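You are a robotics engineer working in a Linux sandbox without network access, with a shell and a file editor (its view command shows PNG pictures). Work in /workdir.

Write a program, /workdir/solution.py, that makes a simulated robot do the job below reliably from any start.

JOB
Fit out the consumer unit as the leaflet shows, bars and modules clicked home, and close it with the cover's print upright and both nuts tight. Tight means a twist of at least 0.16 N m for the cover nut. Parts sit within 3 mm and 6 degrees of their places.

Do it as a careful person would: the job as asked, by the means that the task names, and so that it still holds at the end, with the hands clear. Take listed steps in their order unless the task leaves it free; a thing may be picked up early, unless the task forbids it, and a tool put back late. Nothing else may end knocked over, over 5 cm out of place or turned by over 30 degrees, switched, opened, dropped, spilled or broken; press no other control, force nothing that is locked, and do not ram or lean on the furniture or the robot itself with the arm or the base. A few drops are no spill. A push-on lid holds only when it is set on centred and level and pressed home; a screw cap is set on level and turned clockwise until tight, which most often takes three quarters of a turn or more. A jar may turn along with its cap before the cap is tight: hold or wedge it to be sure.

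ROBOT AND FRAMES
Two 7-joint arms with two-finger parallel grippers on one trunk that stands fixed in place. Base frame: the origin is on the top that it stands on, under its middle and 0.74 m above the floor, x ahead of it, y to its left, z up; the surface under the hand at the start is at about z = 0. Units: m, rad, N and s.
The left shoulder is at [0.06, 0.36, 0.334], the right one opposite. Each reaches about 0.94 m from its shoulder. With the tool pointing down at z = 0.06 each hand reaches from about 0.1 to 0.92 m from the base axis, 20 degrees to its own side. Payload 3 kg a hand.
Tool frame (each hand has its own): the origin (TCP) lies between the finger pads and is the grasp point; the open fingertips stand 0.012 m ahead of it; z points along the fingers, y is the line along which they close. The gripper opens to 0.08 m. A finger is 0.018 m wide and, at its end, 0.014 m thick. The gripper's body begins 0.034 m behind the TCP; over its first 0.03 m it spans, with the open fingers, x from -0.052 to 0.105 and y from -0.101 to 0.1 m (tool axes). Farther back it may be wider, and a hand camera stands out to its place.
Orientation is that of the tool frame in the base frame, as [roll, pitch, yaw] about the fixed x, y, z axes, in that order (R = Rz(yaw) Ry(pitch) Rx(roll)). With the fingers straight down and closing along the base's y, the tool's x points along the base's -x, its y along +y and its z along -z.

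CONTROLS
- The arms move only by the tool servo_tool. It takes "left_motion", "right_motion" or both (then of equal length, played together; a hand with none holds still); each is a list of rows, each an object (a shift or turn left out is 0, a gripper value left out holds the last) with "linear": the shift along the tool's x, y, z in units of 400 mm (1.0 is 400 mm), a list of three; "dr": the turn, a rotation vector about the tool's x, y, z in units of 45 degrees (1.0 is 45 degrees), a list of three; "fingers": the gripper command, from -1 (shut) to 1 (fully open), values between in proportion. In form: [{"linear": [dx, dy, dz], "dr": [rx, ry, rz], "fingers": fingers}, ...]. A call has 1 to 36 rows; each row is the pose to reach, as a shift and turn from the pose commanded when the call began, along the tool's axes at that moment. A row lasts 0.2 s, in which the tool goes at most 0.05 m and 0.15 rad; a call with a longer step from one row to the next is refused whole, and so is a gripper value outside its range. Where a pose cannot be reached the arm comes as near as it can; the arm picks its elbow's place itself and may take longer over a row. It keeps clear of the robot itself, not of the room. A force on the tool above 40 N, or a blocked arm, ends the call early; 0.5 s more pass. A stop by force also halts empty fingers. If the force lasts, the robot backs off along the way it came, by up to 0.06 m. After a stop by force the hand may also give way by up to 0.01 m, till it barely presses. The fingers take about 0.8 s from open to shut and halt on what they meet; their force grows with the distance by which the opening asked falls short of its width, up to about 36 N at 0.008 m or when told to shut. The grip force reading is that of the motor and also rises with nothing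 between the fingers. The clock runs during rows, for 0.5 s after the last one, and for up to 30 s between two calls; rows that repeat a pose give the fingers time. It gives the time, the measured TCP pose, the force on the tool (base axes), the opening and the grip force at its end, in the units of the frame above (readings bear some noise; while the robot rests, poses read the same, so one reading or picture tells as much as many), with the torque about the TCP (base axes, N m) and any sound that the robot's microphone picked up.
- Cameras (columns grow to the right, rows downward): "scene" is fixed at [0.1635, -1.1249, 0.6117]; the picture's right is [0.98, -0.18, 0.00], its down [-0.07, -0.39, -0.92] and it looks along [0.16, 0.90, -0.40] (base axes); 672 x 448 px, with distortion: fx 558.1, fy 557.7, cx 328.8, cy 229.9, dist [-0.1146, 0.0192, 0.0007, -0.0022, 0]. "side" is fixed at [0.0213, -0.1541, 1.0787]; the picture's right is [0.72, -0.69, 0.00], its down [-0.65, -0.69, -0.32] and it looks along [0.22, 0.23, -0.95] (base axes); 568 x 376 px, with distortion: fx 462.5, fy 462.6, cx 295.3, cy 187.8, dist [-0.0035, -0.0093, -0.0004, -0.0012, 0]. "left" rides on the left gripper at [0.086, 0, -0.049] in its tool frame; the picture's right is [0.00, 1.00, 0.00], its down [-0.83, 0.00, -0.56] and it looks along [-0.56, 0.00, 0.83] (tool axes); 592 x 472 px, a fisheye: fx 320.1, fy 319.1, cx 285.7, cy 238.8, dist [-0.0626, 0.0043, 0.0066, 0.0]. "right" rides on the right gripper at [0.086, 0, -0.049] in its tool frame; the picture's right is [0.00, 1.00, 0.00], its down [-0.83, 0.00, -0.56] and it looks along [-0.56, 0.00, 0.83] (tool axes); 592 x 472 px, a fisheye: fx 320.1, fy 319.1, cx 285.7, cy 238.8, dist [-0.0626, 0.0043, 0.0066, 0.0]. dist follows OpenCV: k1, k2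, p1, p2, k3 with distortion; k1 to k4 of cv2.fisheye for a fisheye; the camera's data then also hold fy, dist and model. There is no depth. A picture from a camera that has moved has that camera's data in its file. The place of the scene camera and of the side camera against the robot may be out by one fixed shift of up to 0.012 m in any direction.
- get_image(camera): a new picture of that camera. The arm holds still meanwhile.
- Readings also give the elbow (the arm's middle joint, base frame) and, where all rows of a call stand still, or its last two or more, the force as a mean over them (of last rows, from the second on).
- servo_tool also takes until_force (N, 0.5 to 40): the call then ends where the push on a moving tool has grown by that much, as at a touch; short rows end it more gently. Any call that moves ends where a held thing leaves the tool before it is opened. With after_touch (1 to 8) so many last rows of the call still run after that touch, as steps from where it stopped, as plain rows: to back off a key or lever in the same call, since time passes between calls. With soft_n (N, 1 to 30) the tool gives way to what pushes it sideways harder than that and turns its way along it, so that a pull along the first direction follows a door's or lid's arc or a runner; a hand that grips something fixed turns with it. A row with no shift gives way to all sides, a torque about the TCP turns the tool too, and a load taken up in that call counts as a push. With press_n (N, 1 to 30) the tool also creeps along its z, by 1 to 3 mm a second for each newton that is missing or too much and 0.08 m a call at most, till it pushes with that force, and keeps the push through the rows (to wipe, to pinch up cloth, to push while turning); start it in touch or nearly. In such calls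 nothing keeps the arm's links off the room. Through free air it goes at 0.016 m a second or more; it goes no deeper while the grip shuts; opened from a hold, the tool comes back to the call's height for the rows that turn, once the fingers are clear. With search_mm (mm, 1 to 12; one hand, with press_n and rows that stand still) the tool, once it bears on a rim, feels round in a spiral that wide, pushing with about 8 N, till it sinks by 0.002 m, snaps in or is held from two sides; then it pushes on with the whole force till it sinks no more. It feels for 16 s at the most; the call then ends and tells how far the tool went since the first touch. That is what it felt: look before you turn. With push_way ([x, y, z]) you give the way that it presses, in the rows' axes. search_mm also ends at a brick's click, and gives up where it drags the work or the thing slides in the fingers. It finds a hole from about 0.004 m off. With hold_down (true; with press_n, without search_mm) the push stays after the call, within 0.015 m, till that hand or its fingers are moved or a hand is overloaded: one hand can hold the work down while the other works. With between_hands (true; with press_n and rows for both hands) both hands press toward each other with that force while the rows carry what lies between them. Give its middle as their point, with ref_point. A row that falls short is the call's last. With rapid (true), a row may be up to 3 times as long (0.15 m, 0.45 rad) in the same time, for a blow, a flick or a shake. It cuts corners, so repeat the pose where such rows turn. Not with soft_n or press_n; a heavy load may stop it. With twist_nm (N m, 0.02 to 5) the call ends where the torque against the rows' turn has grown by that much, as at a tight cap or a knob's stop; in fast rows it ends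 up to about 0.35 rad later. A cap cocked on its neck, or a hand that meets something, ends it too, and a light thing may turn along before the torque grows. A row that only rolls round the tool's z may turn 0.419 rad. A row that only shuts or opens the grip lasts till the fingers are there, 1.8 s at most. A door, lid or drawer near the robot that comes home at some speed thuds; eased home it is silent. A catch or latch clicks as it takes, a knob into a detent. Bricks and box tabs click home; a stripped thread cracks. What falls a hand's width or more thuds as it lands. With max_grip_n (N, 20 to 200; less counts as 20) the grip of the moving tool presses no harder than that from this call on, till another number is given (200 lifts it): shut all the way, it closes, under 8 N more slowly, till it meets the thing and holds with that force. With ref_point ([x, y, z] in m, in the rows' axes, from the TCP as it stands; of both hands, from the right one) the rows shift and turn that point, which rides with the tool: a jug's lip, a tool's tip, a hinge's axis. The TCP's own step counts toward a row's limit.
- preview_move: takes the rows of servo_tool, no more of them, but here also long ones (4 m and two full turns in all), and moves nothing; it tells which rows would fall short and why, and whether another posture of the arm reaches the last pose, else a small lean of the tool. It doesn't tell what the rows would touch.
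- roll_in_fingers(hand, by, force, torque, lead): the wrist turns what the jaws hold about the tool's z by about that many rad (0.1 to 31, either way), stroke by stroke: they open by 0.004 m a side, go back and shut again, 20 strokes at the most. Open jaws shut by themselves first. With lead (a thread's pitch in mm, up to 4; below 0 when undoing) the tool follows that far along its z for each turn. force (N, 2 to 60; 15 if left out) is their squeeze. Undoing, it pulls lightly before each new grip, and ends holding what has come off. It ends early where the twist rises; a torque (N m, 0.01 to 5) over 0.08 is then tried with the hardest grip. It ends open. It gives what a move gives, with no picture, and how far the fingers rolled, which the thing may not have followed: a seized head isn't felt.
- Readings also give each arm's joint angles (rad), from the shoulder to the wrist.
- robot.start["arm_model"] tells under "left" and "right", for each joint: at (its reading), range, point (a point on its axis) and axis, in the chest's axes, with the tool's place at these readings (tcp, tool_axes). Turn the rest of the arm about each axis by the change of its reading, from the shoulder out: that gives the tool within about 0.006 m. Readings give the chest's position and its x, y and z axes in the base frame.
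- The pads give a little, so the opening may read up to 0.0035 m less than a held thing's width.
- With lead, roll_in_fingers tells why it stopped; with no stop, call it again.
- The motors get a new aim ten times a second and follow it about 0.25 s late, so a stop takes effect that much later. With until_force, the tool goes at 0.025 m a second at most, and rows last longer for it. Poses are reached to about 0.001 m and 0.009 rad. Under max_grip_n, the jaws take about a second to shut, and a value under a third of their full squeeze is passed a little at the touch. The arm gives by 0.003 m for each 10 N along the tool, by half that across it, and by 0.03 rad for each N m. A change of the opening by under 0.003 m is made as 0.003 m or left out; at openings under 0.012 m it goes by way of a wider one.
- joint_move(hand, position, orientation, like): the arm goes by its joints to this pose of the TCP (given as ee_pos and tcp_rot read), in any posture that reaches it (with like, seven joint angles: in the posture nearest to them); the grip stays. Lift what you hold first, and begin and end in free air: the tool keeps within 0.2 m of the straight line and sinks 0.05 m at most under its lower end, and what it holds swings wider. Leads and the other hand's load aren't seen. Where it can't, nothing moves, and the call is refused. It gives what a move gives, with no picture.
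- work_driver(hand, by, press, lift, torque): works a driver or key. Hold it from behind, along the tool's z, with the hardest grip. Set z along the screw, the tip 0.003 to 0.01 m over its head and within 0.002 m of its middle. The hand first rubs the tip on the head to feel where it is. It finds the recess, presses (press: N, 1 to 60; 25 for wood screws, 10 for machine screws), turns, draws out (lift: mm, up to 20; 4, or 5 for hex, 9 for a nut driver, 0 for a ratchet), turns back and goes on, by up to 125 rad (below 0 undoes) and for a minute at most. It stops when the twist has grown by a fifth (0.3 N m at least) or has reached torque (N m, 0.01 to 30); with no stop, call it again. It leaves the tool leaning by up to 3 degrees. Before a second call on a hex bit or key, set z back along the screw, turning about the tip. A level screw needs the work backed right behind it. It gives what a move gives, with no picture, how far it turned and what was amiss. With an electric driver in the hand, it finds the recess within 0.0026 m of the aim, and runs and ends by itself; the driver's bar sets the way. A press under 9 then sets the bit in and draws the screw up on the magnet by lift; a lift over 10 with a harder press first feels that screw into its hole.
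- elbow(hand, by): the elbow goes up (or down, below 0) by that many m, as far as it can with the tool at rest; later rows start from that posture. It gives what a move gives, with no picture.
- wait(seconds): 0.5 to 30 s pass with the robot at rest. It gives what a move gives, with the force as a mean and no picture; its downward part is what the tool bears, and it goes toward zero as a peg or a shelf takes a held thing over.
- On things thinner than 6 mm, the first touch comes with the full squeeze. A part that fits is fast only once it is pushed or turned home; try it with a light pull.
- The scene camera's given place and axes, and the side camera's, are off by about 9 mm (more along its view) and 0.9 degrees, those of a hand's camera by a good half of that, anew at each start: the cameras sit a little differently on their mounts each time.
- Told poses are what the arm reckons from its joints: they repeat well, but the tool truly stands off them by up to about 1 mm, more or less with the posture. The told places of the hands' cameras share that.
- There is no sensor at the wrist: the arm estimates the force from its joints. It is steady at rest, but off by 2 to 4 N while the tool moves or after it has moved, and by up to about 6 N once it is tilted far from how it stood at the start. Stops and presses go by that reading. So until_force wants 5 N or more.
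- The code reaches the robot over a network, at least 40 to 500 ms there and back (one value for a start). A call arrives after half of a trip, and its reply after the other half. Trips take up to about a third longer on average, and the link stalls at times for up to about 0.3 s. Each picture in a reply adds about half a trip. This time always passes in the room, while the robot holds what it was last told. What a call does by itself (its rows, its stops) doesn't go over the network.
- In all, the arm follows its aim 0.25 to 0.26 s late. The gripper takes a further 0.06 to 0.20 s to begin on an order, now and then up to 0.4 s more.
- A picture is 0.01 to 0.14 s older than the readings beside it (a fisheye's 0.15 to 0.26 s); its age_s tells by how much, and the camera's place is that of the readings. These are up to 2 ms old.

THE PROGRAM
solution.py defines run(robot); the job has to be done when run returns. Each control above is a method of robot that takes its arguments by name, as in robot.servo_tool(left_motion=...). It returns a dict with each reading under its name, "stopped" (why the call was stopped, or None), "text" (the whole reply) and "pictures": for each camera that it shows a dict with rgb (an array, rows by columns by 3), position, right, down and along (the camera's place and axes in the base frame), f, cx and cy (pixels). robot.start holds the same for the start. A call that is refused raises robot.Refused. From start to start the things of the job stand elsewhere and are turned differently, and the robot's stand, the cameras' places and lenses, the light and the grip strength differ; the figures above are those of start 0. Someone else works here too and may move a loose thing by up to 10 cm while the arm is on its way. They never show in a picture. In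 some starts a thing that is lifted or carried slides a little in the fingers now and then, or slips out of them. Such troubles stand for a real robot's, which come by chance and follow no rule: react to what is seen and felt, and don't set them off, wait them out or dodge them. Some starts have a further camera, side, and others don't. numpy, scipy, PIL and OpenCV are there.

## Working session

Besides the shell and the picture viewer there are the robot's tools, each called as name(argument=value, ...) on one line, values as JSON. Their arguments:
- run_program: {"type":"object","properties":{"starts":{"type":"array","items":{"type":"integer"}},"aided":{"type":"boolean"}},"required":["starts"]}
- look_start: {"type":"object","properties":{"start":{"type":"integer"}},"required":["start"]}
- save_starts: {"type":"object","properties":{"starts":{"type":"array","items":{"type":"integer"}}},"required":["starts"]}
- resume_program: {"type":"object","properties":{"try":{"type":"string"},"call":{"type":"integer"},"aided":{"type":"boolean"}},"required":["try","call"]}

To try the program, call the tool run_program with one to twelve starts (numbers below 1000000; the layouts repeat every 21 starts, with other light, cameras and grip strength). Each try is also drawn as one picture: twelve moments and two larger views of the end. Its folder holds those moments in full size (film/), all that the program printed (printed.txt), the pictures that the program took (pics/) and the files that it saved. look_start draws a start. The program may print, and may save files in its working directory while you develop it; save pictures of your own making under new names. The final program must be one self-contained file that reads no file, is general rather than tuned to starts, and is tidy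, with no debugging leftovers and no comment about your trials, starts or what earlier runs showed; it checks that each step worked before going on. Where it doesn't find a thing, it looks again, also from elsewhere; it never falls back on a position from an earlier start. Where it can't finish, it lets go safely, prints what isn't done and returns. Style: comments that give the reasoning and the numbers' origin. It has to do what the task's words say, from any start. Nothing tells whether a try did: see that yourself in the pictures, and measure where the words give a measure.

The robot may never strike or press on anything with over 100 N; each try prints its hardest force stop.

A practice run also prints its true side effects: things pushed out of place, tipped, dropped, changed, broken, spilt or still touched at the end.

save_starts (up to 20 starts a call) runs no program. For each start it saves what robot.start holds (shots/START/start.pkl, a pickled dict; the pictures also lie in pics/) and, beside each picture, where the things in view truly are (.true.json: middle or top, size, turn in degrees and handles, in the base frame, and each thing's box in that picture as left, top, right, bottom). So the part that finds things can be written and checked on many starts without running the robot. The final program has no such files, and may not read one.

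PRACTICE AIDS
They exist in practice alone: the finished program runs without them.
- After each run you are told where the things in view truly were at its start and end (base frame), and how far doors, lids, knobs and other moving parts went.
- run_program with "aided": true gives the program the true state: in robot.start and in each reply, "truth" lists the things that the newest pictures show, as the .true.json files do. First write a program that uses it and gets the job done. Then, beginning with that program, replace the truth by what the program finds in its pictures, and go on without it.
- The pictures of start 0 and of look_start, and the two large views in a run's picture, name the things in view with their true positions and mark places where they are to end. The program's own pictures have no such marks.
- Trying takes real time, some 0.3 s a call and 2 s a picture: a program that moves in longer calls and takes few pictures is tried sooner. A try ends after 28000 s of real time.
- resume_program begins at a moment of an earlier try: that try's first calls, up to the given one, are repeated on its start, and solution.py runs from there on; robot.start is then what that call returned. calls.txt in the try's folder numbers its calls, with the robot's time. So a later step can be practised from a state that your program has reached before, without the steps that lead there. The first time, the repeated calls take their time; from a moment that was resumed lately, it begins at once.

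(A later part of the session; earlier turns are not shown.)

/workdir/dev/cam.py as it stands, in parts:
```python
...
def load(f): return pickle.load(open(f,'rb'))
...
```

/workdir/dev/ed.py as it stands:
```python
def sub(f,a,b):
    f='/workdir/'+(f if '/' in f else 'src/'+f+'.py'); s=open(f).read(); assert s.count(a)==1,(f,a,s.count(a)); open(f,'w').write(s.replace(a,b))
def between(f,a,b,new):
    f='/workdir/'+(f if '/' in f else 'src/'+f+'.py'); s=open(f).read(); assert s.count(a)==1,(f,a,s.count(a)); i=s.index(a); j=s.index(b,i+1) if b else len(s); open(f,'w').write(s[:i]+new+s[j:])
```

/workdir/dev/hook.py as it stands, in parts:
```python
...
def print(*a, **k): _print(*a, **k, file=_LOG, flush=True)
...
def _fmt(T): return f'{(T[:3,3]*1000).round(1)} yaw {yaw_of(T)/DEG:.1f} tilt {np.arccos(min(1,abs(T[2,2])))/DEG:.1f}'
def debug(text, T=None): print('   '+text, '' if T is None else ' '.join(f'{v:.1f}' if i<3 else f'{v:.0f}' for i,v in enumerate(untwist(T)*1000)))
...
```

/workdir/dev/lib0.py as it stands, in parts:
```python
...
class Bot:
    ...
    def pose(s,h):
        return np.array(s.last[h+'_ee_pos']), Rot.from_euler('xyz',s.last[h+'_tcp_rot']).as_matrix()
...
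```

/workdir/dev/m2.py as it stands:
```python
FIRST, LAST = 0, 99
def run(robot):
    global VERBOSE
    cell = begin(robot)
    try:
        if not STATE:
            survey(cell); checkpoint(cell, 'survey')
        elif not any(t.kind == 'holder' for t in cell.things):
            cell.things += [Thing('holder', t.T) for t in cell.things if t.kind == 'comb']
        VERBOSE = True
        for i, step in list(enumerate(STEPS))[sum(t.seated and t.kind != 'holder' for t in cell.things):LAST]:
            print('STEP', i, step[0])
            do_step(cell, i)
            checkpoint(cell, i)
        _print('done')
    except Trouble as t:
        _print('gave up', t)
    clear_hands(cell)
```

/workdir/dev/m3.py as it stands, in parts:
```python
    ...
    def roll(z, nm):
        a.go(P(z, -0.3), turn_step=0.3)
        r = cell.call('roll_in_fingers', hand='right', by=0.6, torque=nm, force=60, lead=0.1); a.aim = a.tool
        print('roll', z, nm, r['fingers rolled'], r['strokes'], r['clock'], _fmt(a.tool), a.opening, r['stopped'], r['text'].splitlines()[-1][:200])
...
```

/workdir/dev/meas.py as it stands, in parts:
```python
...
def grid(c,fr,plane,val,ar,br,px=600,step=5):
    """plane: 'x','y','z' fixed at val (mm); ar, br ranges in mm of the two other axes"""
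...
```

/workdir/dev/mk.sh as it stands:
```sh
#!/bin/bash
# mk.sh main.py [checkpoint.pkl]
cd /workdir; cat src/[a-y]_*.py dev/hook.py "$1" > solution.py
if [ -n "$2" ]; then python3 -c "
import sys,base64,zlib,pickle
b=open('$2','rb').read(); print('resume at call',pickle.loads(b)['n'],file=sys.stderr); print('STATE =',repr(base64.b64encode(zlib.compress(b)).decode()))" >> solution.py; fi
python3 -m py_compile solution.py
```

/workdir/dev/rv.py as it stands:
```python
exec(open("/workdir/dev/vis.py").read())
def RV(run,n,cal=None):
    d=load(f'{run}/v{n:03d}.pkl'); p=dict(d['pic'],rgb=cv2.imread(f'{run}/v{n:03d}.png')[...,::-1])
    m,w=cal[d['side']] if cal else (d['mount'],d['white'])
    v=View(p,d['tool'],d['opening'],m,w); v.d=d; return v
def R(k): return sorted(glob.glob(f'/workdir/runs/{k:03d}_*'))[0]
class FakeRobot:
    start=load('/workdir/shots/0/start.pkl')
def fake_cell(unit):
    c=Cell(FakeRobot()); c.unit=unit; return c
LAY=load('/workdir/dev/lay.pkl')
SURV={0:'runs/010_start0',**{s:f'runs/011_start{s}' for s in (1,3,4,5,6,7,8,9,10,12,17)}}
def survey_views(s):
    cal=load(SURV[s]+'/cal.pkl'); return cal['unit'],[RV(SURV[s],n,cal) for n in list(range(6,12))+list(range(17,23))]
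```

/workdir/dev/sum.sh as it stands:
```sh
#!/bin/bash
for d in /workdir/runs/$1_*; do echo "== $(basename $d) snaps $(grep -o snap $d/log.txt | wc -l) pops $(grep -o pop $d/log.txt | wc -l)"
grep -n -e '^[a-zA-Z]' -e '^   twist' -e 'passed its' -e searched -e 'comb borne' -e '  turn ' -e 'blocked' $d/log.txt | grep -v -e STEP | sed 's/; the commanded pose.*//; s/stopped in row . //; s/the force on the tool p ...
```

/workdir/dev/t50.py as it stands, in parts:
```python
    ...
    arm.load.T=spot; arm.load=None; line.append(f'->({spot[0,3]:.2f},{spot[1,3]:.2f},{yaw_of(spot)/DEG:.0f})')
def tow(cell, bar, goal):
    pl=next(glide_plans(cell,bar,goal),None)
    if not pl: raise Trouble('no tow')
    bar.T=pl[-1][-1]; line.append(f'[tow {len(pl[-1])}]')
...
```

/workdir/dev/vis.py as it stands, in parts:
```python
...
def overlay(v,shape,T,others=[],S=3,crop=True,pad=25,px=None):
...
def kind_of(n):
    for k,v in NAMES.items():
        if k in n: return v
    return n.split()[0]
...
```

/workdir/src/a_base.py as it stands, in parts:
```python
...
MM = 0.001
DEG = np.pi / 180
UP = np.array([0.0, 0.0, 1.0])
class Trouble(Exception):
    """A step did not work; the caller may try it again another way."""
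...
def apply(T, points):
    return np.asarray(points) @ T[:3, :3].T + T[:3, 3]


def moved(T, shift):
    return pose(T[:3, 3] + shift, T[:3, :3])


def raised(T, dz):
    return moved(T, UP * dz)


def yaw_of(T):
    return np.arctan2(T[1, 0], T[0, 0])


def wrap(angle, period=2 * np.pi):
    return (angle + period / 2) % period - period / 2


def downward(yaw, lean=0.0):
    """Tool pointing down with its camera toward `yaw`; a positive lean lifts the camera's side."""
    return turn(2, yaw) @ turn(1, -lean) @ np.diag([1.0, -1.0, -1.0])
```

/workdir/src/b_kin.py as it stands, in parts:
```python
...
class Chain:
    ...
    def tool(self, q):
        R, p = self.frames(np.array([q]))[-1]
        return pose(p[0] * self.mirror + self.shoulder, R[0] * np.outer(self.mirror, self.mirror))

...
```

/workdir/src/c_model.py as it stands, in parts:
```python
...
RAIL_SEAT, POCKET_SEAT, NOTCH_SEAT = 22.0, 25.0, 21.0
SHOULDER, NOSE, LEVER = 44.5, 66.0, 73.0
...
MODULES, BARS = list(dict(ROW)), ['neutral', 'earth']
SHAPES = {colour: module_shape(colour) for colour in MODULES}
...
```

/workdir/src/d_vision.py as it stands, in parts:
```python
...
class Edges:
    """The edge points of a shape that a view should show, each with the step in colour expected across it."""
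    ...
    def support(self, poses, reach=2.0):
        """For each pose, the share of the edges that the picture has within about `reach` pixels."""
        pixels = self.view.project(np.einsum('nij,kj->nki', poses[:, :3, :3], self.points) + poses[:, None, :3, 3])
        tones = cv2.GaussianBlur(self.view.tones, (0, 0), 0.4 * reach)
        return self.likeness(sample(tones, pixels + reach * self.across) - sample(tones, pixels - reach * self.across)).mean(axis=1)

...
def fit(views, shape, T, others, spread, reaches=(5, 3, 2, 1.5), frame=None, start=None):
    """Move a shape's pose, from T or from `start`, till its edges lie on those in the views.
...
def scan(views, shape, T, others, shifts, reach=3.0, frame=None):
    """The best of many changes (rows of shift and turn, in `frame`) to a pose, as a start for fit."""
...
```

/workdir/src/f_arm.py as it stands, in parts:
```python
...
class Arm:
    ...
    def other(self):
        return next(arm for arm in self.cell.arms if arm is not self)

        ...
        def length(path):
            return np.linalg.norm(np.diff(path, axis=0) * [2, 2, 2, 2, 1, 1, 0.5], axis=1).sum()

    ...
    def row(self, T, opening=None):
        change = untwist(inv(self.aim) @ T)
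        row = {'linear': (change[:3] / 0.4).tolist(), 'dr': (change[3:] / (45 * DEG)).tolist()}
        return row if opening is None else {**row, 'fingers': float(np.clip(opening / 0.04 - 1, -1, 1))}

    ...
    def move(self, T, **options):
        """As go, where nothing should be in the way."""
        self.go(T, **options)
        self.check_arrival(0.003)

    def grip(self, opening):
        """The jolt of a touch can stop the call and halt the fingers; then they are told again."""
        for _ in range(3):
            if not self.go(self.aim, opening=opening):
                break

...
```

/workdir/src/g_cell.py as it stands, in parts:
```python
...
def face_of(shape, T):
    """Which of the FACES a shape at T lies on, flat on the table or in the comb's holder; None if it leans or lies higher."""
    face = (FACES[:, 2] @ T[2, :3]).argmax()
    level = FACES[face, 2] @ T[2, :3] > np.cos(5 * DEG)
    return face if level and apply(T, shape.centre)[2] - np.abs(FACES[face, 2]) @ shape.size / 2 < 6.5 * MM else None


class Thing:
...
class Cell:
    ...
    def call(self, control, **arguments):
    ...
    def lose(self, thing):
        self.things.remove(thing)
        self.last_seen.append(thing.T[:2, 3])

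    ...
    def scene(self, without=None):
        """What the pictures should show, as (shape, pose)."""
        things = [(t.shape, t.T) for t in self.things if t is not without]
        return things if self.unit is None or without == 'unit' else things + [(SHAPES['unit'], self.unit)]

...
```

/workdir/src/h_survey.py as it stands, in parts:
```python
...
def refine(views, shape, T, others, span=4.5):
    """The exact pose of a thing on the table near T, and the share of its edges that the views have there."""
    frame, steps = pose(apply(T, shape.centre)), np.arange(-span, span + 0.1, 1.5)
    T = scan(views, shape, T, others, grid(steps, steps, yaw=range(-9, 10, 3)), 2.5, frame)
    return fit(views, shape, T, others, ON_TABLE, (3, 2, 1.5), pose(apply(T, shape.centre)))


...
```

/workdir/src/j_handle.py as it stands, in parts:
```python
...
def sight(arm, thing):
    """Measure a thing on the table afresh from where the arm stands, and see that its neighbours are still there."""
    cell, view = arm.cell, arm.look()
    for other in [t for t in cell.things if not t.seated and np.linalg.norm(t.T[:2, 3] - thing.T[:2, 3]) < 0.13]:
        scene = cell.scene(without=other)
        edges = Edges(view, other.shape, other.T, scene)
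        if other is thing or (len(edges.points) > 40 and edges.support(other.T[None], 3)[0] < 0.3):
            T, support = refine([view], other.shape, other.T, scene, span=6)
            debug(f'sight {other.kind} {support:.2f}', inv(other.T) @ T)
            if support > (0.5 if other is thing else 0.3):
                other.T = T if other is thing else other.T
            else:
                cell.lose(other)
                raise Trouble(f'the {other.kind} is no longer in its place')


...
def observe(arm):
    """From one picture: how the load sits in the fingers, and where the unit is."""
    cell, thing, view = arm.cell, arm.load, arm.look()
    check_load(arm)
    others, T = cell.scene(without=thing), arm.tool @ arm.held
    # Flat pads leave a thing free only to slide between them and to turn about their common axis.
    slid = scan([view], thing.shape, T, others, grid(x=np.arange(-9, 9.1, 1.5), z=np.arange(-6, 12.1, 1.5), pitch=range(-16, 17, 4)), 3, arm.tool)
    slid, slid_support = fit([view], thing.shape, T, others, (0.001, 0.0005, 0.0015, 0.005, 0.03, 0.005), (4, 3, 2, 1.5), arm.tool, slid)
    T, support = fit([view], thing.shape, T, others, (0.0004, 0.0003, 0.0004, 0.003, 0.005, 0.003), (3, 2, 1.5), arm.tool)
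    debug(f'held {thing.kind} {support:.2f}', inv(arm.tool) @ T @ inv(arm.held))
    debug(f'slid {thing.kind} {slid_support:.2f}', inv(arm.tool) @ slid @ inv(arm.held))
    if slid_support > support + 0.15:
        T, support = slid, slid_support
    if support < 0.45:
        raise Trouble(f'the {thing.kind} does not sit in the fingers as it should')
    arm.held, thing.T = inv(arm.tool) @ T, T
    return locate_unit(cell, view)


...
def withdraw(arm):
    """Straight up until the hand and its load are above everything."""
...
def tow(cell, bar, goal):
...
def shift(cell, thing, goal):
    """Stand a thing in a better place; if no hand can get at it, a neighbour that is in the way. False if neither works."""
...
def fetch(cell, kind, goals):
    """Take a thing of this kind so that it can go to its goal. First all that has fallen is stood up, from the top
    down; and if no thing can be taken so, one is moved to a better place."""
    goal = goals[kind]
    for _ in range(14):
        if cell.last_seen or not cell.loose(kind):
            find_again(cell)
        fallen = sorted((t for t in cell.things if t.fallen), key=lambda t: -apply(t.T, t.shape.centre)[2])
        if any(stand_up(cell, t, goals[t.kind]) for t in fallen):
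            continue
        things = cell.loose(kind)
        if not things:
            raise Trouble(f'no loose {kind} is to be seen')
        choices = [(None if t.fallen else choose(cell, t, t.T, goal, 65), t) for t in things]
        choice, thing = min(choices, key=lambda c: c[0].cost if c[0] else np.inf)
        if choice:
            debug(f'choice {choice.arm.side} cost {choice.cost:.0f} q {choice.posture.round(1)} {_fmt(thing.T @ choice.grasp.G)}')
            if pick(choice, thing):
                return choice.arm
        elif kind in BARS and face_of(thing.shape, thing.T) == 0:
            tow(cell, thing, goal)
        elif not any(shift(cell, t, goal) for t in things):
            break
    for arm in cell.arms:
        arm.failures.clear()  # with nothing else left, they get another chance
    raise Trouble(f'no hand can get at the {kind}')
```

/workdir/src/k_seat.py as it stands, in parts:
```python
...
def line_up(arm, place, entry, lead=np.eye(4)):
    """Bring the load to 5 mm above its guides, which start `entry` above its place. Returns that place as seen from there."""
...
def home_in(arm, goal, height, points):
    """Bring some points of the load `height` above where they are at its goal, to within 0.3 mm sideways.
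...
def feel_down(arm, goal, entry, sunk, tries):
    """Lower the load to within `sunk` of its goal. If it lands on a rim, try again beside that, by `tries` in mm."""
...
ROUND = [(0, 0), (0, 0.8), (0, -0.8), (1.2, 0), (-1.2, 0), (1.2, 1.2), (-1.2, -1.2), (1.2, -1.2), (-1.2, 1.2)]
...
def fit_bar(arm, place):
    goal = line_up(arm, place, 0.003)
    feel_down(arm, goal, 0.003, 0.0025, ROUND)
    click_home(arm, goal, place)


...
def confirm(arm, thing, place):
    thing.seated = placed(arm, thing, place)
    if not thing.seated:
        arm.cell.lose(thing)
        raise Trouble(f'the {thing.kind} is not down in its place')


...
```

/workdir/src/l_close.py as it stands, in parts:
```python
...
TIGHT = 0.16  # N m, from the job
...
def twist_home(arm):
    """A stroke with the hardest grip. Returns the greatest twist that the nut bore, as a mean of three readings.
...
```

```bash
cd /workdir && cut -c1-300 runs/041_start3/log.txt; cat runs/041_start3/printed.txt | tail -5
```

```text
[359.9 -84.5 109.4] yaw -65.2 tilt 0.7 0.0298 [ 0.267  0.072  0.459  2.707 -0.056  0.368 -1.227]
stroke 0.1095 False 0.05 ended at 0.3 -0.08 -0.24 0.0298 0.0298 
   [1317] servo r 359.4 -84.7 109.0 F -2 2 0 w29.8  the torque grew by the amount asked; the commanded pose is now the mea
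stroke 0.1095 False 0.05 ended at -0.21 -0.17 -0.11 0.0298 0.0298 stopped in row 6 (right hand): the torque grew by the amount asked; the commanded pose is now the measured one
stroke 0.1095 False 0.1 ended at 0.3 -0.05 -0.11 0.0298 0.0298 
   [1335] servo r 360.3 -84.4 109.6 F -2 0 1 w29.8  the torque grew by the amount asked; the commanded pose is now the mea
stroke 0.1095 False 0.1 ended at -0.11 -0.04 0.07 0.0298 0.0298 stopped in row 12 (right hand): the torque grew by the amount asked; the commanded pose is now the measured one
   [1350] roll_ r 360.3 -84.2 109.5 F -2 0 1 w29.3  the twist at the wrist rose to the torque asked for
roll 0.1095 0.1 0.017 2 1350.0 [360.3 -84.2 109.5] yaw -74.6 tilt 0.0 0.0293 the twist at the wrist rose to the torque asked for stopped: the twist at the wrist rose to the torque asked for
   [1363] roll_ r 360.0 -84.0 109.2 F -1 0 1 w29.3  the twist at the wrist rose to the torque asked for
roll 0.1095 0.15 0.017 2 1363.2 [360.  -84.  109.2] yaw -74.1 tilt 0.0 0.0293 the twist at the wrist rose to the torque asked for stopped: the twist at the wrist rose to the torque asked for
   [1377] roll_ r 360.3 -84.5 109.5 F -2 2 0 w29.3  the twist at the wrist rose to the torque asked for
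roll 0.1095 0.2 0.035 2 1376.9 [360.3 -84.5 109.5] yaw -77.5 tilt 0.0 0.0293 the twist at the wrist rose to the torque asked for stopped: the twist at the wrist rose to the torque asked for
   [1390] roll_ r 360.2 -85.3 109.2 F 0 2 0 w29.4  the twist at the wrist rose to the torque asked for
roll 0.1095 0.25 0.017 2 1390.2 [360.2 -85.3 109.2] yaw -83.5 tilt 0.0 0.0294 the twist at the wrist rose to the torque asked for stopped: the twist at the wrist rose to the torque asked for
roll 0.1095 0.3 0.593 2 1405.1 [359.4 -83.9 109. ] yaw -109.7 tilt 0.1 0.0295 None strokes: 2
roll 0.1095 0.35 0.593 1 1413.0 [359.5 -84.3 109.7] yaw -107.1 tilt 0.2 0.0294 None strokes: 1
   !! servo_tool was refused: row 1 steps farther than a row can; nothing moved
    try: r = _call(self, control, **a)
             ~~~~~^^^^^^^^^^^^^^^^^^^^
  File "solution.py", line 1048, in call
    raise Trouble(f'{control} was refused: {refusal}')
<run_path>.Trouble: servo_tool was refused: row 1 steps farther than a row can; nothing moved
```

```bash
cd /workdir && python3 - <<'E'
import pickle,glob
for s in (3,4,5,6):
    f=sorted(glob.glob(f'runs/036_start{s}/v*.pkl'))
    z={}
    for g in f[-8:]:
        for t in pickle.load(open(g,'rb'))['truth']: z[t['name'][:6],round(t['centre'][1],2)]=t['centre'][2]
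    print(s,z)
print([t for t in pickle.load(open(g,'rb'))['truth'] if 'nut' in t['name']])
E
grep -c snap runs/036_start3/log.txt
```

```text
3 {('cable ', 0.11): 0.033, ('cable ', -0.01): 0.033, ('comb b', 0.05): 0.067, ('consum', 0.05): 0.073, ('neutra', 0.11): 0.036, ('earth ', -0.01): 0.036, ('red ma', 0.15): 0.059, ('yellow', 0.11): 0.059, ('purple', 0.09): 0.059, ('blue m', 0.07): 0.059, ('blue m', 0.05): 0.059, ('black ', 0.03): 0.059, ('green ', -0.0): 0.059, ('green ', 0.01): 0.059, ('stair ', -0.02): 0.057, ('blank ', -0.06): 0.055}
4 {('cable ', 0.01): 0.033, ('cable ', -0.11): 0.033, ('comb b', -0.05): 0.067, ('consum', -0.05): 0.073, ('neutra', 0.01): 0.036, ('earth ', -0.11): 0.036, ('red ma', 0.05): 0.059, ('yellow', 0.01): 0.059, ('purple', -0.01): 0.059, ('blue m', -0.03): 0.059, ('blue m', -0.05): 0.059, ('black ', -0.07): 0.059, ('green ', -0.1): 0.059, ('green ', -0.09): 0.059, ('stair ', -0.12): 0.057, ('blank ', -0.16): 0.055}
5 {('cable ', -0.04): 0.033, ('cable ', -0.16): 0.033, ('comb b', -0.1): 0.067, ('consum', -0.1): 0.073, ('neutra', -0.04): 0.036, ('earth ', -0.16): 0.036, ('red ma', -0.0): 0.059, ('yellow', -0.04): 0.059, ('purple', -0.06): 0.059, ('blue m', -0.08): 0.059, ('blue m', -0.1): 0.059, ('black ', -0.12): 0.059, ('green ', -0.15): 0.059, ('green ', -0.14): 0.059, ('stair ', -0.17): 0.057, ('blank ', -0.19): 0.055}
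6 {('cable ', 0.04): 0.033, ('cable ', 0.16): 0.033, ('comb b', 0.1): 0.067, ('consum', 0.1): 0.073, ('neutra', 0.16): 0.036, ('earth ', 0.04): 0.036, ('red ma', 0.2): 0.059, ('yellow', 0.16): 0.059, ('purple', 0.14): 0.059, ('blue m', 0.12): 0.059, ('blue m', 0.1): 0.059, ('black ', 0.08): 0.059, ('green ', 0.05): 0.059, ('green ', 0.06): 0.059, ('stair ', 0.03): 0.057, ('blank ', -0.01): 0.055}
[]
13
```

```bash
cd /workdir && grep -e rolled -e twist runs/029_start1/log.txt | cut -c1-40 | tail -11 | tr '\n' '|'; python3 - <<'E'
exec(open('/workdir/dev/ed.py').read())
between('l_close',"def twist_home(arm):",None,'''def roll(arm, T, **options):
    """From the tool pose T, roll the nut in the fingers. True if its twist has risen to the torque asked for."""
    arm.move(pose(arm.aim[:3, 3], T[:3, :3]))
    arm.move(T, step=0.004)
    arm.cell.call('roll_in_fingers', hand=arm.side, **options)
    arm.aim = arm.tool
    debug(f'rolled {options} {_fmt(arm.tool)} {arm.opening}')
    if arm.opening < 0.015:
        arm.grip(0.03)
        raise Trouble('the nut is no longer between the fingers')
    return 'twist' in (arm.cell.stopped or '')


def tighten(arm, hub):
    """Short strokes with the hardest grip, each over one of the knurl's twelve corners, to half as much again as is asked.
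    If the jaws ride over the corners before that, they take hold deeper, for which there is room across the row."""
    across = yaw_of(arm.tool) + wrap(yaw_of(arm.cell.unit) - yaw_of(arm.tool), np.pi)
    for deeper, share in ((0, 1.5), (7, 1.5), (7, 1.3), (7, 1.1)):
        if roll(arm, pose(hub - deeper * MM * UP, downward(across + 0.3)), by=0.6, lead=0.1, force=60, torque=share * TIGHT):
            return True
    return False


def fit_nut(arm, place):
    """The stud's top 3.5 mm lead the nut in; its thread then takes about six turns of 1 mm."""
    cell, nut = arm.cell, arm.load
    goal = line_up(arm, place, 0.014)
    feel_down(arm, home_in(arm, raised(goal, 0.006), 0.006, np.zeros((1, 3))), 0.004, 0.0018, ROUND)
    # The fingers sweep all round the stud, so their tips stay 2.5 mm above the modules' levers.
    hub = moved(goal, (RAIL_SEAT + LEVER + 2.5 + 12) * MM * UP - place[2, 3] * UP)[:3, 3]
    arm.load, nut.T = None, cell.unit @ place
    try:
        for turns in range(12):
            if (roll(arm, pose(hub, downward(yaw_of(arm.tool))), by=6.3, lead=1, torque=0.08) or turns > 6) and tighten(arm, hub):
                break
        else:
            raise Trouble('the nut does not get tight')
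    except Trouble:
        cell.lose(nut)
        raise
    withdraw(arm)
    confirm(arm, nut, place)
''')
E
awk '/STEP 1 earth/,/checkpoint 1 /' runs/036_start4/log.txt | grep -v servo | cut -c1-150 | head -40
```

```text
   rolled 6.301 [359.5 182.6 107.7] yaw |   rolled 6.301 [359.7 182.5 109.5] yaw |   rolled 6.301 [359.6 182.6 107.3] yaw |   rolled 6.301 [359.8 182.9 108.1] yaw |   rolled 6.301 [359.7 183.  107.4] yaw |   rolled 6.301 [359.6 183.  108.5] yaw |   rolled 6.283 [359.6 183.6 108. ] yaw |   rolled 6.283 [360.  182.4 108.7] yaw |   rolled 6.301 [360.5 182.7 107.6] yaw |   rolled 6.301 [359.9 182.9 108.5] yaw |   rolled 6.301 [359.6 182.7 107.9] yaw |STEP 1 earth
   v26   sight earth 1.00 0.3 -0.9 0.0 -0 -0 -2
   tow left [156.7 267.7  36.3] yaw 146.4 tilt 55.0 -> [163.  180.7  36.3] yaw -168.6 tilt 55.0 
   choice right cost 24 q [ 1.2  0.4  0.2  2.1 -0.2  0.6 -0.2] [152.8 210.3  16.5] yaw -78.6 tilt 0.0 
   v27   sight earth 0.76 5.1 0.5 0.0 0 0 -108
   v28   held earth 0.63 -0.0 0.2 -0.0 0 0 -0
   slid earth 0.63 0.0 0.2 -0.2 0 3 -0
   unit 0.98 -0.2 -0.2 0.1 -0 -1 0
   v29   held earth 0.67 0.0 0.1 -0.1 0 0 0
   slid earth 0.67 0.0 0.1 -0.6 -0 6 0
   unit 0.96 0.2 -0.1 0.7 -0 1 -3
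   touch 0 0 0.1 -0.0 2.8 1 -3 5
   touch 0 0.8 -0.1 -1.0 2.6 1 -4 -3
   touch 0 -0.8 -0.1 1.0 2.7 -6 5 -3
   touch 1.2 0 -0.5 0.2 2.4 3 3 -4
   pressed False -1.3 -0.3 0.7 -4 -2 -0
earth: the earth does not click
   v30   held earth 0.57 -0.0 0.0 -0.1 0 -0 0
   slid earth 0.62 -0.0 0.1 -0.8 -0 -0 -0
   unit 0.98 -0.1 -0.3 -0.1 -0 -1 0
   v31   held earth 0.65 0.0 -0.0 -0.0 0 0 -1
   slid earth 0.69 -0.0 -0.1 -1.1 -0 4 -0
   unit 0.94 0.2 0.1 0.4 -0 1 -2
   touch 0 0 -0.2 0.7 0.7 3 3 -1
   pressed False 0.2 -0.3 0.3 -7 -5 -1
earth: the earth does not click
   choice right cost 15 q [ 1.3  0.3  0.   2.3 -0.   0.5 -0.3] [200.  150.   16.5] yaw -90.1 tilt 0.0 
   v32   sight earth 0.95 5.5 -0.3 -0.0 0 -0 -4
   v33   held earth 0.89 -0.1 0.2 0.0 -0 0 1
   slid earth 0.89 -0.2 0.2 0.2 -0 1 1
   unit 0.98 0.2 -0.1 -0.1 -0 -1 0
   v34   held earth 0.87 0.0 0.2 -0.1 0 0 0
   slid earth 0.88 0.3 0.2 -0.6 0 -3 1
   unit 0.97 0.3 -0.1 0.7 -0 1 -4
   touch 0 0 0.6 -0.1 2.8 -2 2 6
   touch 0 0.8 0.6 -0.2 2.6 -2 -0 -2
   touch 0 -0.8 -1.1 0.2 2.3 7 2 -5
   pressed False -0.7 -0.1 0.8 -2 -5 -7
earth: the earth does not click
   v35   held earth 0.76 -0.0 0.0 -0.1 0 0 1
```

```bash
cd /workdir && cat > dev/t57.py <<'E'
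exec(open("dev/rv.py").read())
run='runs/036_start4'; ims=[]
for n in range(26,38):
    v=RV(run,n); d=v.d; tr=[t for t in d['truth'] if 'earth' in t['name']]
    T=v.tool@d['load'][1] if d['load'] else [T for k,T,s in d['things'] if k=='earth'][0]
    print(n,bool(d['load']),apply(T,(0,0,0.011)).round(4),round(yaw_of(T)/DEG,1),[(t['centre'],t['yaw'],t['tilt']) for t in tr])
    if n in (27,28,29,32,33,34):
        if not d['load']: T=refine([v],SHAPES['earth'],T,[],span=6)[0]
        ims.append(cv2.resize(overlay(v,SHAPES['earth'],T,[],px=480),(480,400)))
cv2.imwrite('view/a.png',np.vstack([np.hstack(ims[:3]),np.hstack(ims[3:])]))
E
python3 dev/t57.py; awk '/STEP 1 earth/,/checkpoint 1 /' runs/036_start4/log.txt | tail -42 | cut -c1-100
```

```text
26 False [0.1685 0.2954 0.011 ] 56.5 [([0.169, 0.295, 0.011], -124.0, 0)]
27 False [0.1528 0.2103 0.011 ] 101.4 [([0.151, 0.221, 0.011], -85.0, 0)]
28 True [ 0.4216 -0.1095  0.141 ] 89.9 [([0.422, -0.104, 0.141], -90.0, 0)]
29 True [ 0.4212 -0.1098  0.0444] 89.9 [([0.421, -0.104, 0.044], -90.0, 0)]
30 True [ 0.4212 -0.1107  0.1408] 89.7 [([0.421, -0.105, 0.142], -90.0, 2)]
31 True [ 0.4215 -0.1103  0.0436] 89.7 [([0.422, -0.104, 0.045], -90.0, 2)]
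32 False [0.2   0.15  0.011] 89.9 [([0.2, 0.155, 0.011], -90.0, 0)]
33 True [ 0.4218 -0.1104  0.1411] 89.9 [([0.422, -0.111, 0.141], -90.0, 0)]
34 True [ 0.4221 -0.1102  0.0438] 89.9 [([0.422, -0.111, 0.044], -90.0, 0)]
35 True [ 0.4217 -0.1102  0.1408] 89.9 [([0.422, -0.111, 0.141], -90.0, 3)]
36 True [ 0.4216 -0.1102  0.0438] 89.9 [([0.422, -0.111, 0.044], -90.0, 3)]
37 False [ 0.4221 -0.1102  0.036 ] -90.1 [([0.422, -0.11, 0.036], -90.0, 0)]
   [287] servo r 422.4 -110.5 42.6 F -3 -1 26 w13.2  
   [288] servo r 422.4 -110.5 42.5 F -1 -2 27 w13.2  
   [288] servo r 422.4 -110.5 42.5 F -2 0 30 w13.2  
   pressed False 0.2 -0.3 0.3 -7 -5 -1
earth: the earth does not click
   [303] servo r 200.4 150.1 17.1 F 1 -1 -1 w13.2  touch
   choice right cost 15 q [ 1.3  0.3  0.   2.3 -0.   0.5 -0.3] [200.  150.   16.5] yaw -90.1 tilt 0.
   v32   sight earth 0.95 5.5 -0.3 -0.0 0 -0 -4
   v33   held earth 0.89 -0.1 0.2 0.0 -0 0 1
   slid earth 0.89 -0.2 0.2 0.2 -0 1 1
   unit 0.98 0.2 -0.1 -0.1 -0 -1 0
   v34   held earth 0.87 0.0 0.2 -0.1 0 0 0
   slid earth 0.88 0.3 0.2 -0.6 0 -3 1
   unit 0.97 0.3 -0.1 0.7 -0 1 -4
   [331] servo r 422.1 -110.0 45.1 F 1 4 -2 w13.2  touch
   touch 0 0 0.6 -0.1 2.8 -2 2 6
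   [334] servo r 422.2 -110.0 44.9 F -2 4 -2 w13.2  touch
   touch 0 0.8 0.6 -0.2 2.6 -2 -0 -2
   [337] servo r 422.0 -111.7 44.6 F 0 0 1 w13.2  touch
   touch 0 -0.8 -1.1 0.2 2.3 7 2 -5
   [339] servo r 422.0 -111.7 44.4 F -1 -1 6 w13.2  
   [339] servo r 422.1 -111.6 44.3 F -2 -1 8 w13.2  
   [340] servo r 422.1 -111.4 43.6 F -1 -3 12 w13.2  
   [341] servo r 422.1 -111.3 43.1 F -2 -2 17 w13.2  
   [342] servo r 422.1 -111.3 43.1 F -3 -2 20 w13.2  
   [342] servo r 422.1 -111.3 43.1 F -4 0 26 w13.2  
   [343] servo r 422.1 -111.4 43.1 F -3 -2 27 w13.2  
   [344] servo r 422.1 -111.4 43.1 F -5 -3 33 w13.2  
   pressed False -0.7 -0.1 0.8 -2 -5 -7
earth: the earth does not click
   v35   held earth 0.76 -0.0 0.0 -0.1 0 0 1
   slid earth 0.89 -0.5 0.0 -0.8 0 32 1
   unit 0.99 -0.0 -0.3 -0.1 0 -1 -0
   v36   held earth 0.79 -0.0 -0.0 -0.0 -0 0 1
   slid earth 0.88 -0.2 -0.0 -0.6 -0 42 2
   unit 0.99 0.4 0.1 0.5 -0 1 -4
   touch 0 0 1.1 -0.1 1.2 -4 -7 1
   [361] servo r 422.6 -109.2 42.5 F 0 1 7 w13.2  
   [362] servo r 422.7 -109.3 42.2 F -2 0 12 w13.2  
   [362] servo r 422.0 -109.3 41.2 F -2 -1 16 w13.2 snap 
   pressed True 1.7 0.2 -0.8 -5 -17 3
== checkpoint 1 after call 257 clock 366 cpu 87
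```

View /workdir/view/a.png

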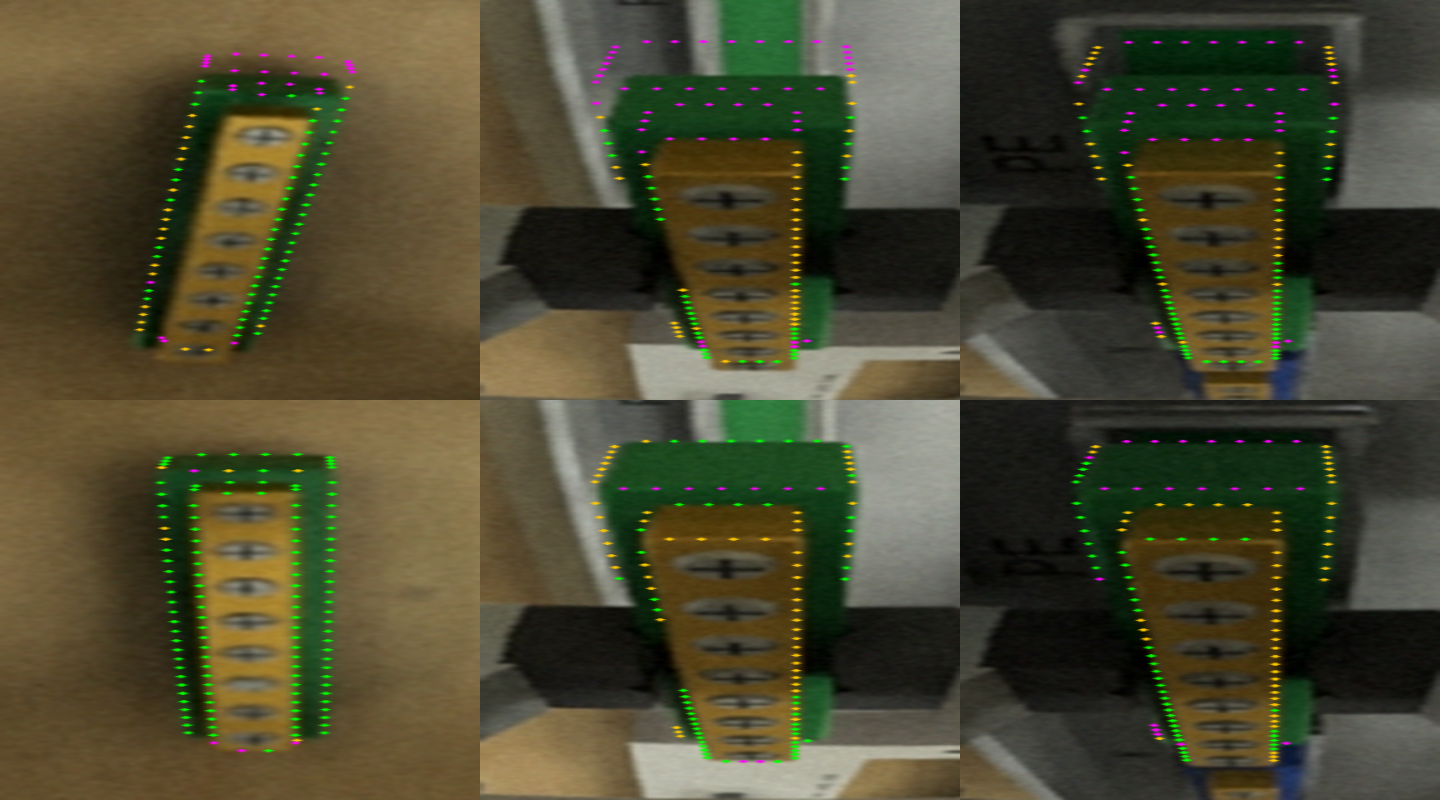

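```bash
cd /workdir && for d in runs/03[246]_*; do echo $d $(awk '/STEP 0/,/STEP 2/' $d/log.txt | grep -e '   touch' -e pressed | awk '{printf "%s | ", ($1=="touch")? $2" "$3": "$4" "$5" "$6 : $2}'); done
cat runs/03[46]_*/log.txt | grep -o 'sight [a-z]* [0-9.]*' | awk '{a[$2]=a[$2]" "$3} END{for(k in a) print k, a[k]}' | sed 's/0\././g'
cat > dev/t58.py <<'E'
exec(open("dev/rv.py").read())
for n in (28,29):
    v=RV('runs/036_start4',n); d=v.d; c=fake_cell(d['unit']); c.things=[Thing(k,T) for k,T,s in d['things'] if k!='earth']
    T=v.tool@d['load'][1]; sh=SHAPES['earth']
    for dx in (0,-3,-4.5,-5,-5.5,-6,-7.5):
        P=v.tool@pose((dx*MM,0,0))@d['load'][1]
        print(dx,Edges(v,sh,T,c.scene()).support(P[None],3).round(2),Edges(v,sh,P,c.scene()).support(P[None],3).round(2),end=' | ')
    print()
E
python3 dev/t58.py
```

```text
runs/032_start1
runs/034_start0 0 0: -0.6 0.1 1.1 | True | 0 0: -0.1 0.1 0.5 | True |
runs/034_start2 0 0: -0.3 0.1 2.3 | True | 0 0: -0.7 0.4 1.1 | True |
runs/036_start3 0 0: -0.7 0.5 0.9 | True | 0 0: -0.1 -0.4 1.5 | True |
runs/036_start4 0 0: -0.6 0.3 1.0 | True | 0 0: 0.1 -0.0 2.8 | 0 0.8: -0.1 -1.0 2.6 | 0 -0.8: -0.1 1.0 2.7 | 1.2 0: -0.5 0.2 2.4 | False | 0 0: -0.2 0.7 0.7 | False | 0 0: 0.6 -0.1 2.8 | 0 0.8: 0.6 -0.2 2.6 | 0 -0.8: -1.1 0.2 2.3 | False | 0 0: 1.1 -0.1 1.2 | True |
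runs/036_start5 0 0: 0.0 -0.2 1.4 | True | 0 0: -0.2 0.4 1.3 | True |
runs/036_start6 0 0: -0.5 -0.5 0.7 | True | 0 0: -0.6 0.4 0.6 | True |
orange  .86 .86 .88 .87 .91 .84
neutral  .77 .96 .90 .96 .96 .97 .99 .74
nut  .97 .91 .94 1.00 .96 .97 .97 .97 .92 .93 .94 .94 .96 .92
purple  .95 .92 .89 .89 .85 .99 .91 .92 .97 .90
red  .91 .95 .96 .90 .97 .92
comb  1.00 1.00 1.00 1.00 .99 1.00 1.00
yellow  .92 .94 .91 .90 .94 .93
inlet  .95 .95 .86 .90 .98 .83 .95 .94 .89 .92 .83 .96 .97 .95 .85
blank  .91 .81 .93 .71 .89 .98 .94 .86 .96 .97 .85 .89
cover  .87 .92 .94 .91 .85 .89 .87
black  .97 .88 .94 .98 .87 .88 .88 .90 .93 .97
earth  .73 .64 .96 .87 1.00 1.00 .76 .95 .97 1.00 .88 .98 .96
green  .89 .90 .80 .92 .99 .85 .86 .92 .89 .95 .86 .90 .80 .99 .92 .88 .80 .92 .95 .93
blue  .93 .83 .92 .98 .99 .98 .92 .95 .93 .98 .81 .80 1.00 .91 .95 .94 .93 .98 .89 .93 .93 .90
0 [0.63] [0.63] | -3 [0.76] [0.75] | -4.5 [0.79] [0.78] | -5 [0.81] [0.82] | -5.5 [0.86] [0.88] | -6 [0.92] [0.92] | -7.5 [0.89] [0.9] | 
0 [0.7] [0.7] | -3 [0.8] [0.8] | -4.5 [0.81] [0.81] | -5 [0.84] [0.86] | -5.5 [0.89] [0.9] | -6 [0.91] [0.91] | -7.5 [0.84] [0.86] | 
```

```bash
cd /workdir && cat > dev/t59.py <<'E'
exec(open("dev/rv.py").read())
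import re
def err(d,kind,T):
    c=apply(T,SHAPES[kind].centre); tr=[t for t in d['truth'] if kind_of(t['name'].replace('cover nut','nut'))==kind]
    if not tr: return None
    t=min(tr,key=lambda t:np.linalg.norm(t['centre']-c)); e=((c-t['centre'])*1000).round(1)
    return e if np.abs(e).max()<15 else None
mode=sys.argv[1]
for run in sorted(glob.glob('runs/03[46]_*')):
  for n,what,kind,sup in re.findall(r'v(\d+) +(sight|held) (\w+) ([\d.]+)',open(run+'/log.txt').read()):
    if what!=mode: continue
    v=RV(run,int(n)); d=v.d; c=fake_cell(d['unit']); c.things=[Thing(k,T) for k,T,s in d['things']]; sh=SHAPES[kind]
    loose=[t for t,(k,T,s) in zip(c.things,d['things']) if k==kind and not s]
    if what=='sight':
        th=min(loose,key=lambda t:np.linalg.norm(t.T[:2,3]-v.tool[:2,3])); o=c.scene(without=th)
        A,sa=refine([v],sh,th.T,o,span=6); B,sb=refine([v],sh,A,o,span=15); ea,eb=err(d,kind,A),err(d,kind,B)
        if ea is not None and (sa<0.8 or eb is None or np.abs(ea).max()>1.3 or np.abs(eb).max()>1.3): print(run[5:],n,kind,round(sa,2),ea,round(sb,2),eb)
    else:
        T=v.tool@d['load'][1]; o=[x for x in c.scene() if not any(x[1] is t.T for t in loose)]
        s0=scan([v],sh,T,o,grid(x=np.arange(-9,9.1,1.5),z=np.arange(-6,12.1,1.5),pitch=range(-16,17,4)),3,v.tool)
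        A,sa=fit([v],sh,T,o,(0.0004,0.0003,0.0004,0.003,0.005,0.003),(3,2,1.5),v.tool)
        B,sb=fit([v],sh,T,o,(0.001,0.0005,0.0015,0.005,0.03,0.005),(4,3,2,1.5),v.tool,s0)
        C,sc=fit([v],sh,T,o,(0.003,0.0005,0.003,0.005,0.04,0.005),(4,3,2,1.5),v.tool,s0)
        e=[err(d,kind,X) for X in (A,B,C)]
        if e[0] is not None and (np.abs(e[0]).max()>1.5 or max(sb,sc)>sa+0.08): print(run[5:],n,kind,round(sa,2),e[0],round(sb,2),e[1],round(sc,2),e[2])
E
(python3 dev/t59.py held > view/h.txt 2>&1 &) ; timeout 560 python3 dev/t59.py sight; sleep 20; cat view/h.txt
```

```text
034_start0 23 neutral 0.77 [ 0.2 -0.5 -0.2] 0.77 [ 0.2 -0.5 -0.3]
034_start0 27 earth 0.73 [-1.  -0.4 -0. ] 0.73 [-1.  -0.4 -0.1]
034_start0 41 yellow 0.92 [-0.9 -1.6 -0.5] 0.92 [-0.9 -1.5 -0.7]
034_start0 44 purple 0.95 [ 1.4  0.9 -0.2] 0.95 [ 1.4  0.9 -0.2]
034_start0 73 orange 0.86 [-0.2 -1.5 -0.1] 0.86 [-0.2 -1.5 -0.2]
034_start2 26 earth 0.64 [-0.4  0.6  0. ] 0.62 [1.2 0.5 0.1]
036_start3 26 earth 0.87 [ 0.7 -0.3  0.1] 0.51 [-9.4  2.5  0.1]
036_start4 27 earth 0.76 [ 0.3 -5.7  0. ] 0.96 [-0.2 -0.   0. ]
036_start6 24 neutral 0.74 [-0.2 -0.3  0. ] 0.74 [-0.2 -0.3  0. ]
036_start6 28 earth 0.88 [ 3.  -5.7  0. ] 1.0 [ 0.4 -0.7  0. ]
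```

```bash
cd /workdir && sleep 100; cat view/h.txt; pgrep -f t59
```

```text
034_start0 40 red 1.0 [ 0.4 -1.7 -0.3] 1.0 [ 0.4 -1.6 -0.4] 1.0 [ 0.4 -1.7 -0.3]
034_start0 45 purple 0.36 [ 0.1  1.1 10.6] 0.81 [0.4 2.5 2.4] 0.99 [0.4 0.5 0.4]
034_start0 46 purple 0.83 [0.8 2.5 2.1] 0.89 [0.8 2.4 1.9] 0.96 [0.8 0.6 0.3]
034_start0 47 purple 0.84 [-0.2  2.6  1.7] 0.85 [-0.2  2.4  1.6] 0.99 [ 0.   0.4 -0. ]
034_start0 48 purple 0.84 [-0.5  2.2  1.4] 0.85 [-0.6  2.4  1.3] 0.94 [-0.5  1.6  0.5]
034_start0 55 blue 0.72 [-0.2 -0.8 -1.4] 0.94 [-0.2 -1.  -0.2] 0.93 [-0.2 -1.  -0.2]
034_start0 59 blue 0.35 [ 0.4 -1.5  5.5] 0.96 [ 0.2 -2.3  0.5] 0.96 [ 0.3 -1.5 -0.2]
034_start0 60 blue 0.89 [-0.2 -1.7  1.1] 0.9 [-0.2 -0.9  0.9] 0.89 [-0.1 -0.7  0.6]
034_start0 68 green 0.28 [0.1 0.5 5.1] 1.0 [0.  1.2 0.4] 1.0 [0.  1.1 0.2]
034_start0 83 comb 0.72 [ 1.  -1.4  5. ] 0.89 [0.9 0.7 2.5] 0.96 [0.9 1.5 1.9]
034_start0 85 comb 0.86 [0.8 1.3 0.8] 0.92 [0.8 0.2 1.8] 0.97 [ 0.8 -0.8 -0.2]
034_start0 87 comb 0.88 [0.3 1.7 1. ] 0.92 [0.2 0.8 1.1] 0.92 [0.2 0.3 0.2]
034_start2 57 blue 0.85 [-0.6  0.2  0.4] 0.91 [-0.6  0.5  0.4] 0.94 [-0.5  0.9  0.3]
034_start2 89 comb 0.72 [-0.6 -0.6  2.2] 0.73 [-0.7 -0.5  2.2] 0.7 [-0.7  0.   1.7]
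036_start4 28 earth 0.63 [-0.6 -5.5  0. ] 0.63 [-0.6 -5.5  0.2] 0.91 [-0.6  0.9  0.6]
036_start4 29 earth 0.67 [ 0.1 -5.8  0.5] 0.67 [ 0.1 -5.9  1.1] 0.9 [ 0.1 -1.8  1.7]
036_start4 30 earth 0.57 [ 0.2 -5.7 -1.1] 0.62 [ 0.2 -5.7 -0.4] 0.9 [ 0.1 -0.3  0.4]
036_start4 31 earth 0.65 [-0.5 -6.3 -1.4] 0.69 [-0.5 -6.3 -0.3] 0.87 [-0.5 -3.   0.5]
036_start4 35 earth 0.76 [-0.3  0.8 -0.1] 0.89 [-0.4  1.1  0.6] 0.88 [-0.3  1.2  0.2]
036_start4 36 earth 0.79 [-0.4  0.8 -0.2] 0.88 [-0.4  0.8  0.4] 0.89 [-0.4  0.3  0.8]
```

```bash
cd /workdir && python3 - <<'E'
exec(open('/workdir/dev/ed.py').read())
sub('j_handle',"(0.001, 0.0005, 0.0015, 0.005, 0.03, 0.005)","(0.003, 0.0005, 0.003, 0.005, 0.04, 0.005)")
sub('j_handle',"support + 0.15","support + 0.08")
sub('j_handle',"""            T, support = refine([view], other.shape, other.T, scene, span=6)
""","""            # A long thing also fits fairly well when it has moved along its length, so the search is widened once.
            first = refine([view], other.shape, other.T, scene, span=6)
            T, support = max(first, refine([view], other.shape, first[0], scene, span=18), key=lambda found: found[1])
""")
sub('k_seat',"""    goal = line_up(arm, place, 0.003)
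    feel_down(arm, goal, 0.003, 0.0025, ROUND)
""",'''    """The pocket's rim is 3 mm high and leaves 1 mm all round. The camera tells a bar's place least well along its length."""
    goal = home_in(arm, line_up(arm, place, 0.003), 0.005, [(-0.04, 0, 0), (0.04, 0, 0)])
    feel_down(arm, goal, 0.003, 0.002, [(x, 0) for x in (0, 1.2, -1.2, 2.5, -2.5)] + ROUND)
''')
sub('j_handle',"""            tow(cell, thing, goal)
""","""            if not tow(cell, thing, goal):
                break
""")
sub('j_handle',"""        withdraw(arm)
        return
    raise Trouble(f'no hand can get at the {bar.kind} bar')
""","""        withdraw(arm)
        return True
    return False
""")
sub('j_handle',"def tow(cell, bar, goal):\n",'def tow(cell, bar, goal):\n    """Draw a bar out of a corner with the fingertips. False if no hand can."""\n')
sub('j_handle',"""        elif kind in BARS and face_of(thing.shape, thing.T) == 0:
            if not tow(cell, thing, goal):
                break
        elif not any(shift(cell, t, goal) for t in things):""","""        elif kind in BARS and not thing.fallen and tow(cell, thing, goal):
            continue
        elif not any(shift(cell, t, goal) for t in things):""")
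sub('dev/sum.sh',"-e '^   twist'","-e 'force.: 60' -e leaflet")
E
dev/mk.sh dev/m2.py
```

```text
(no output)
```

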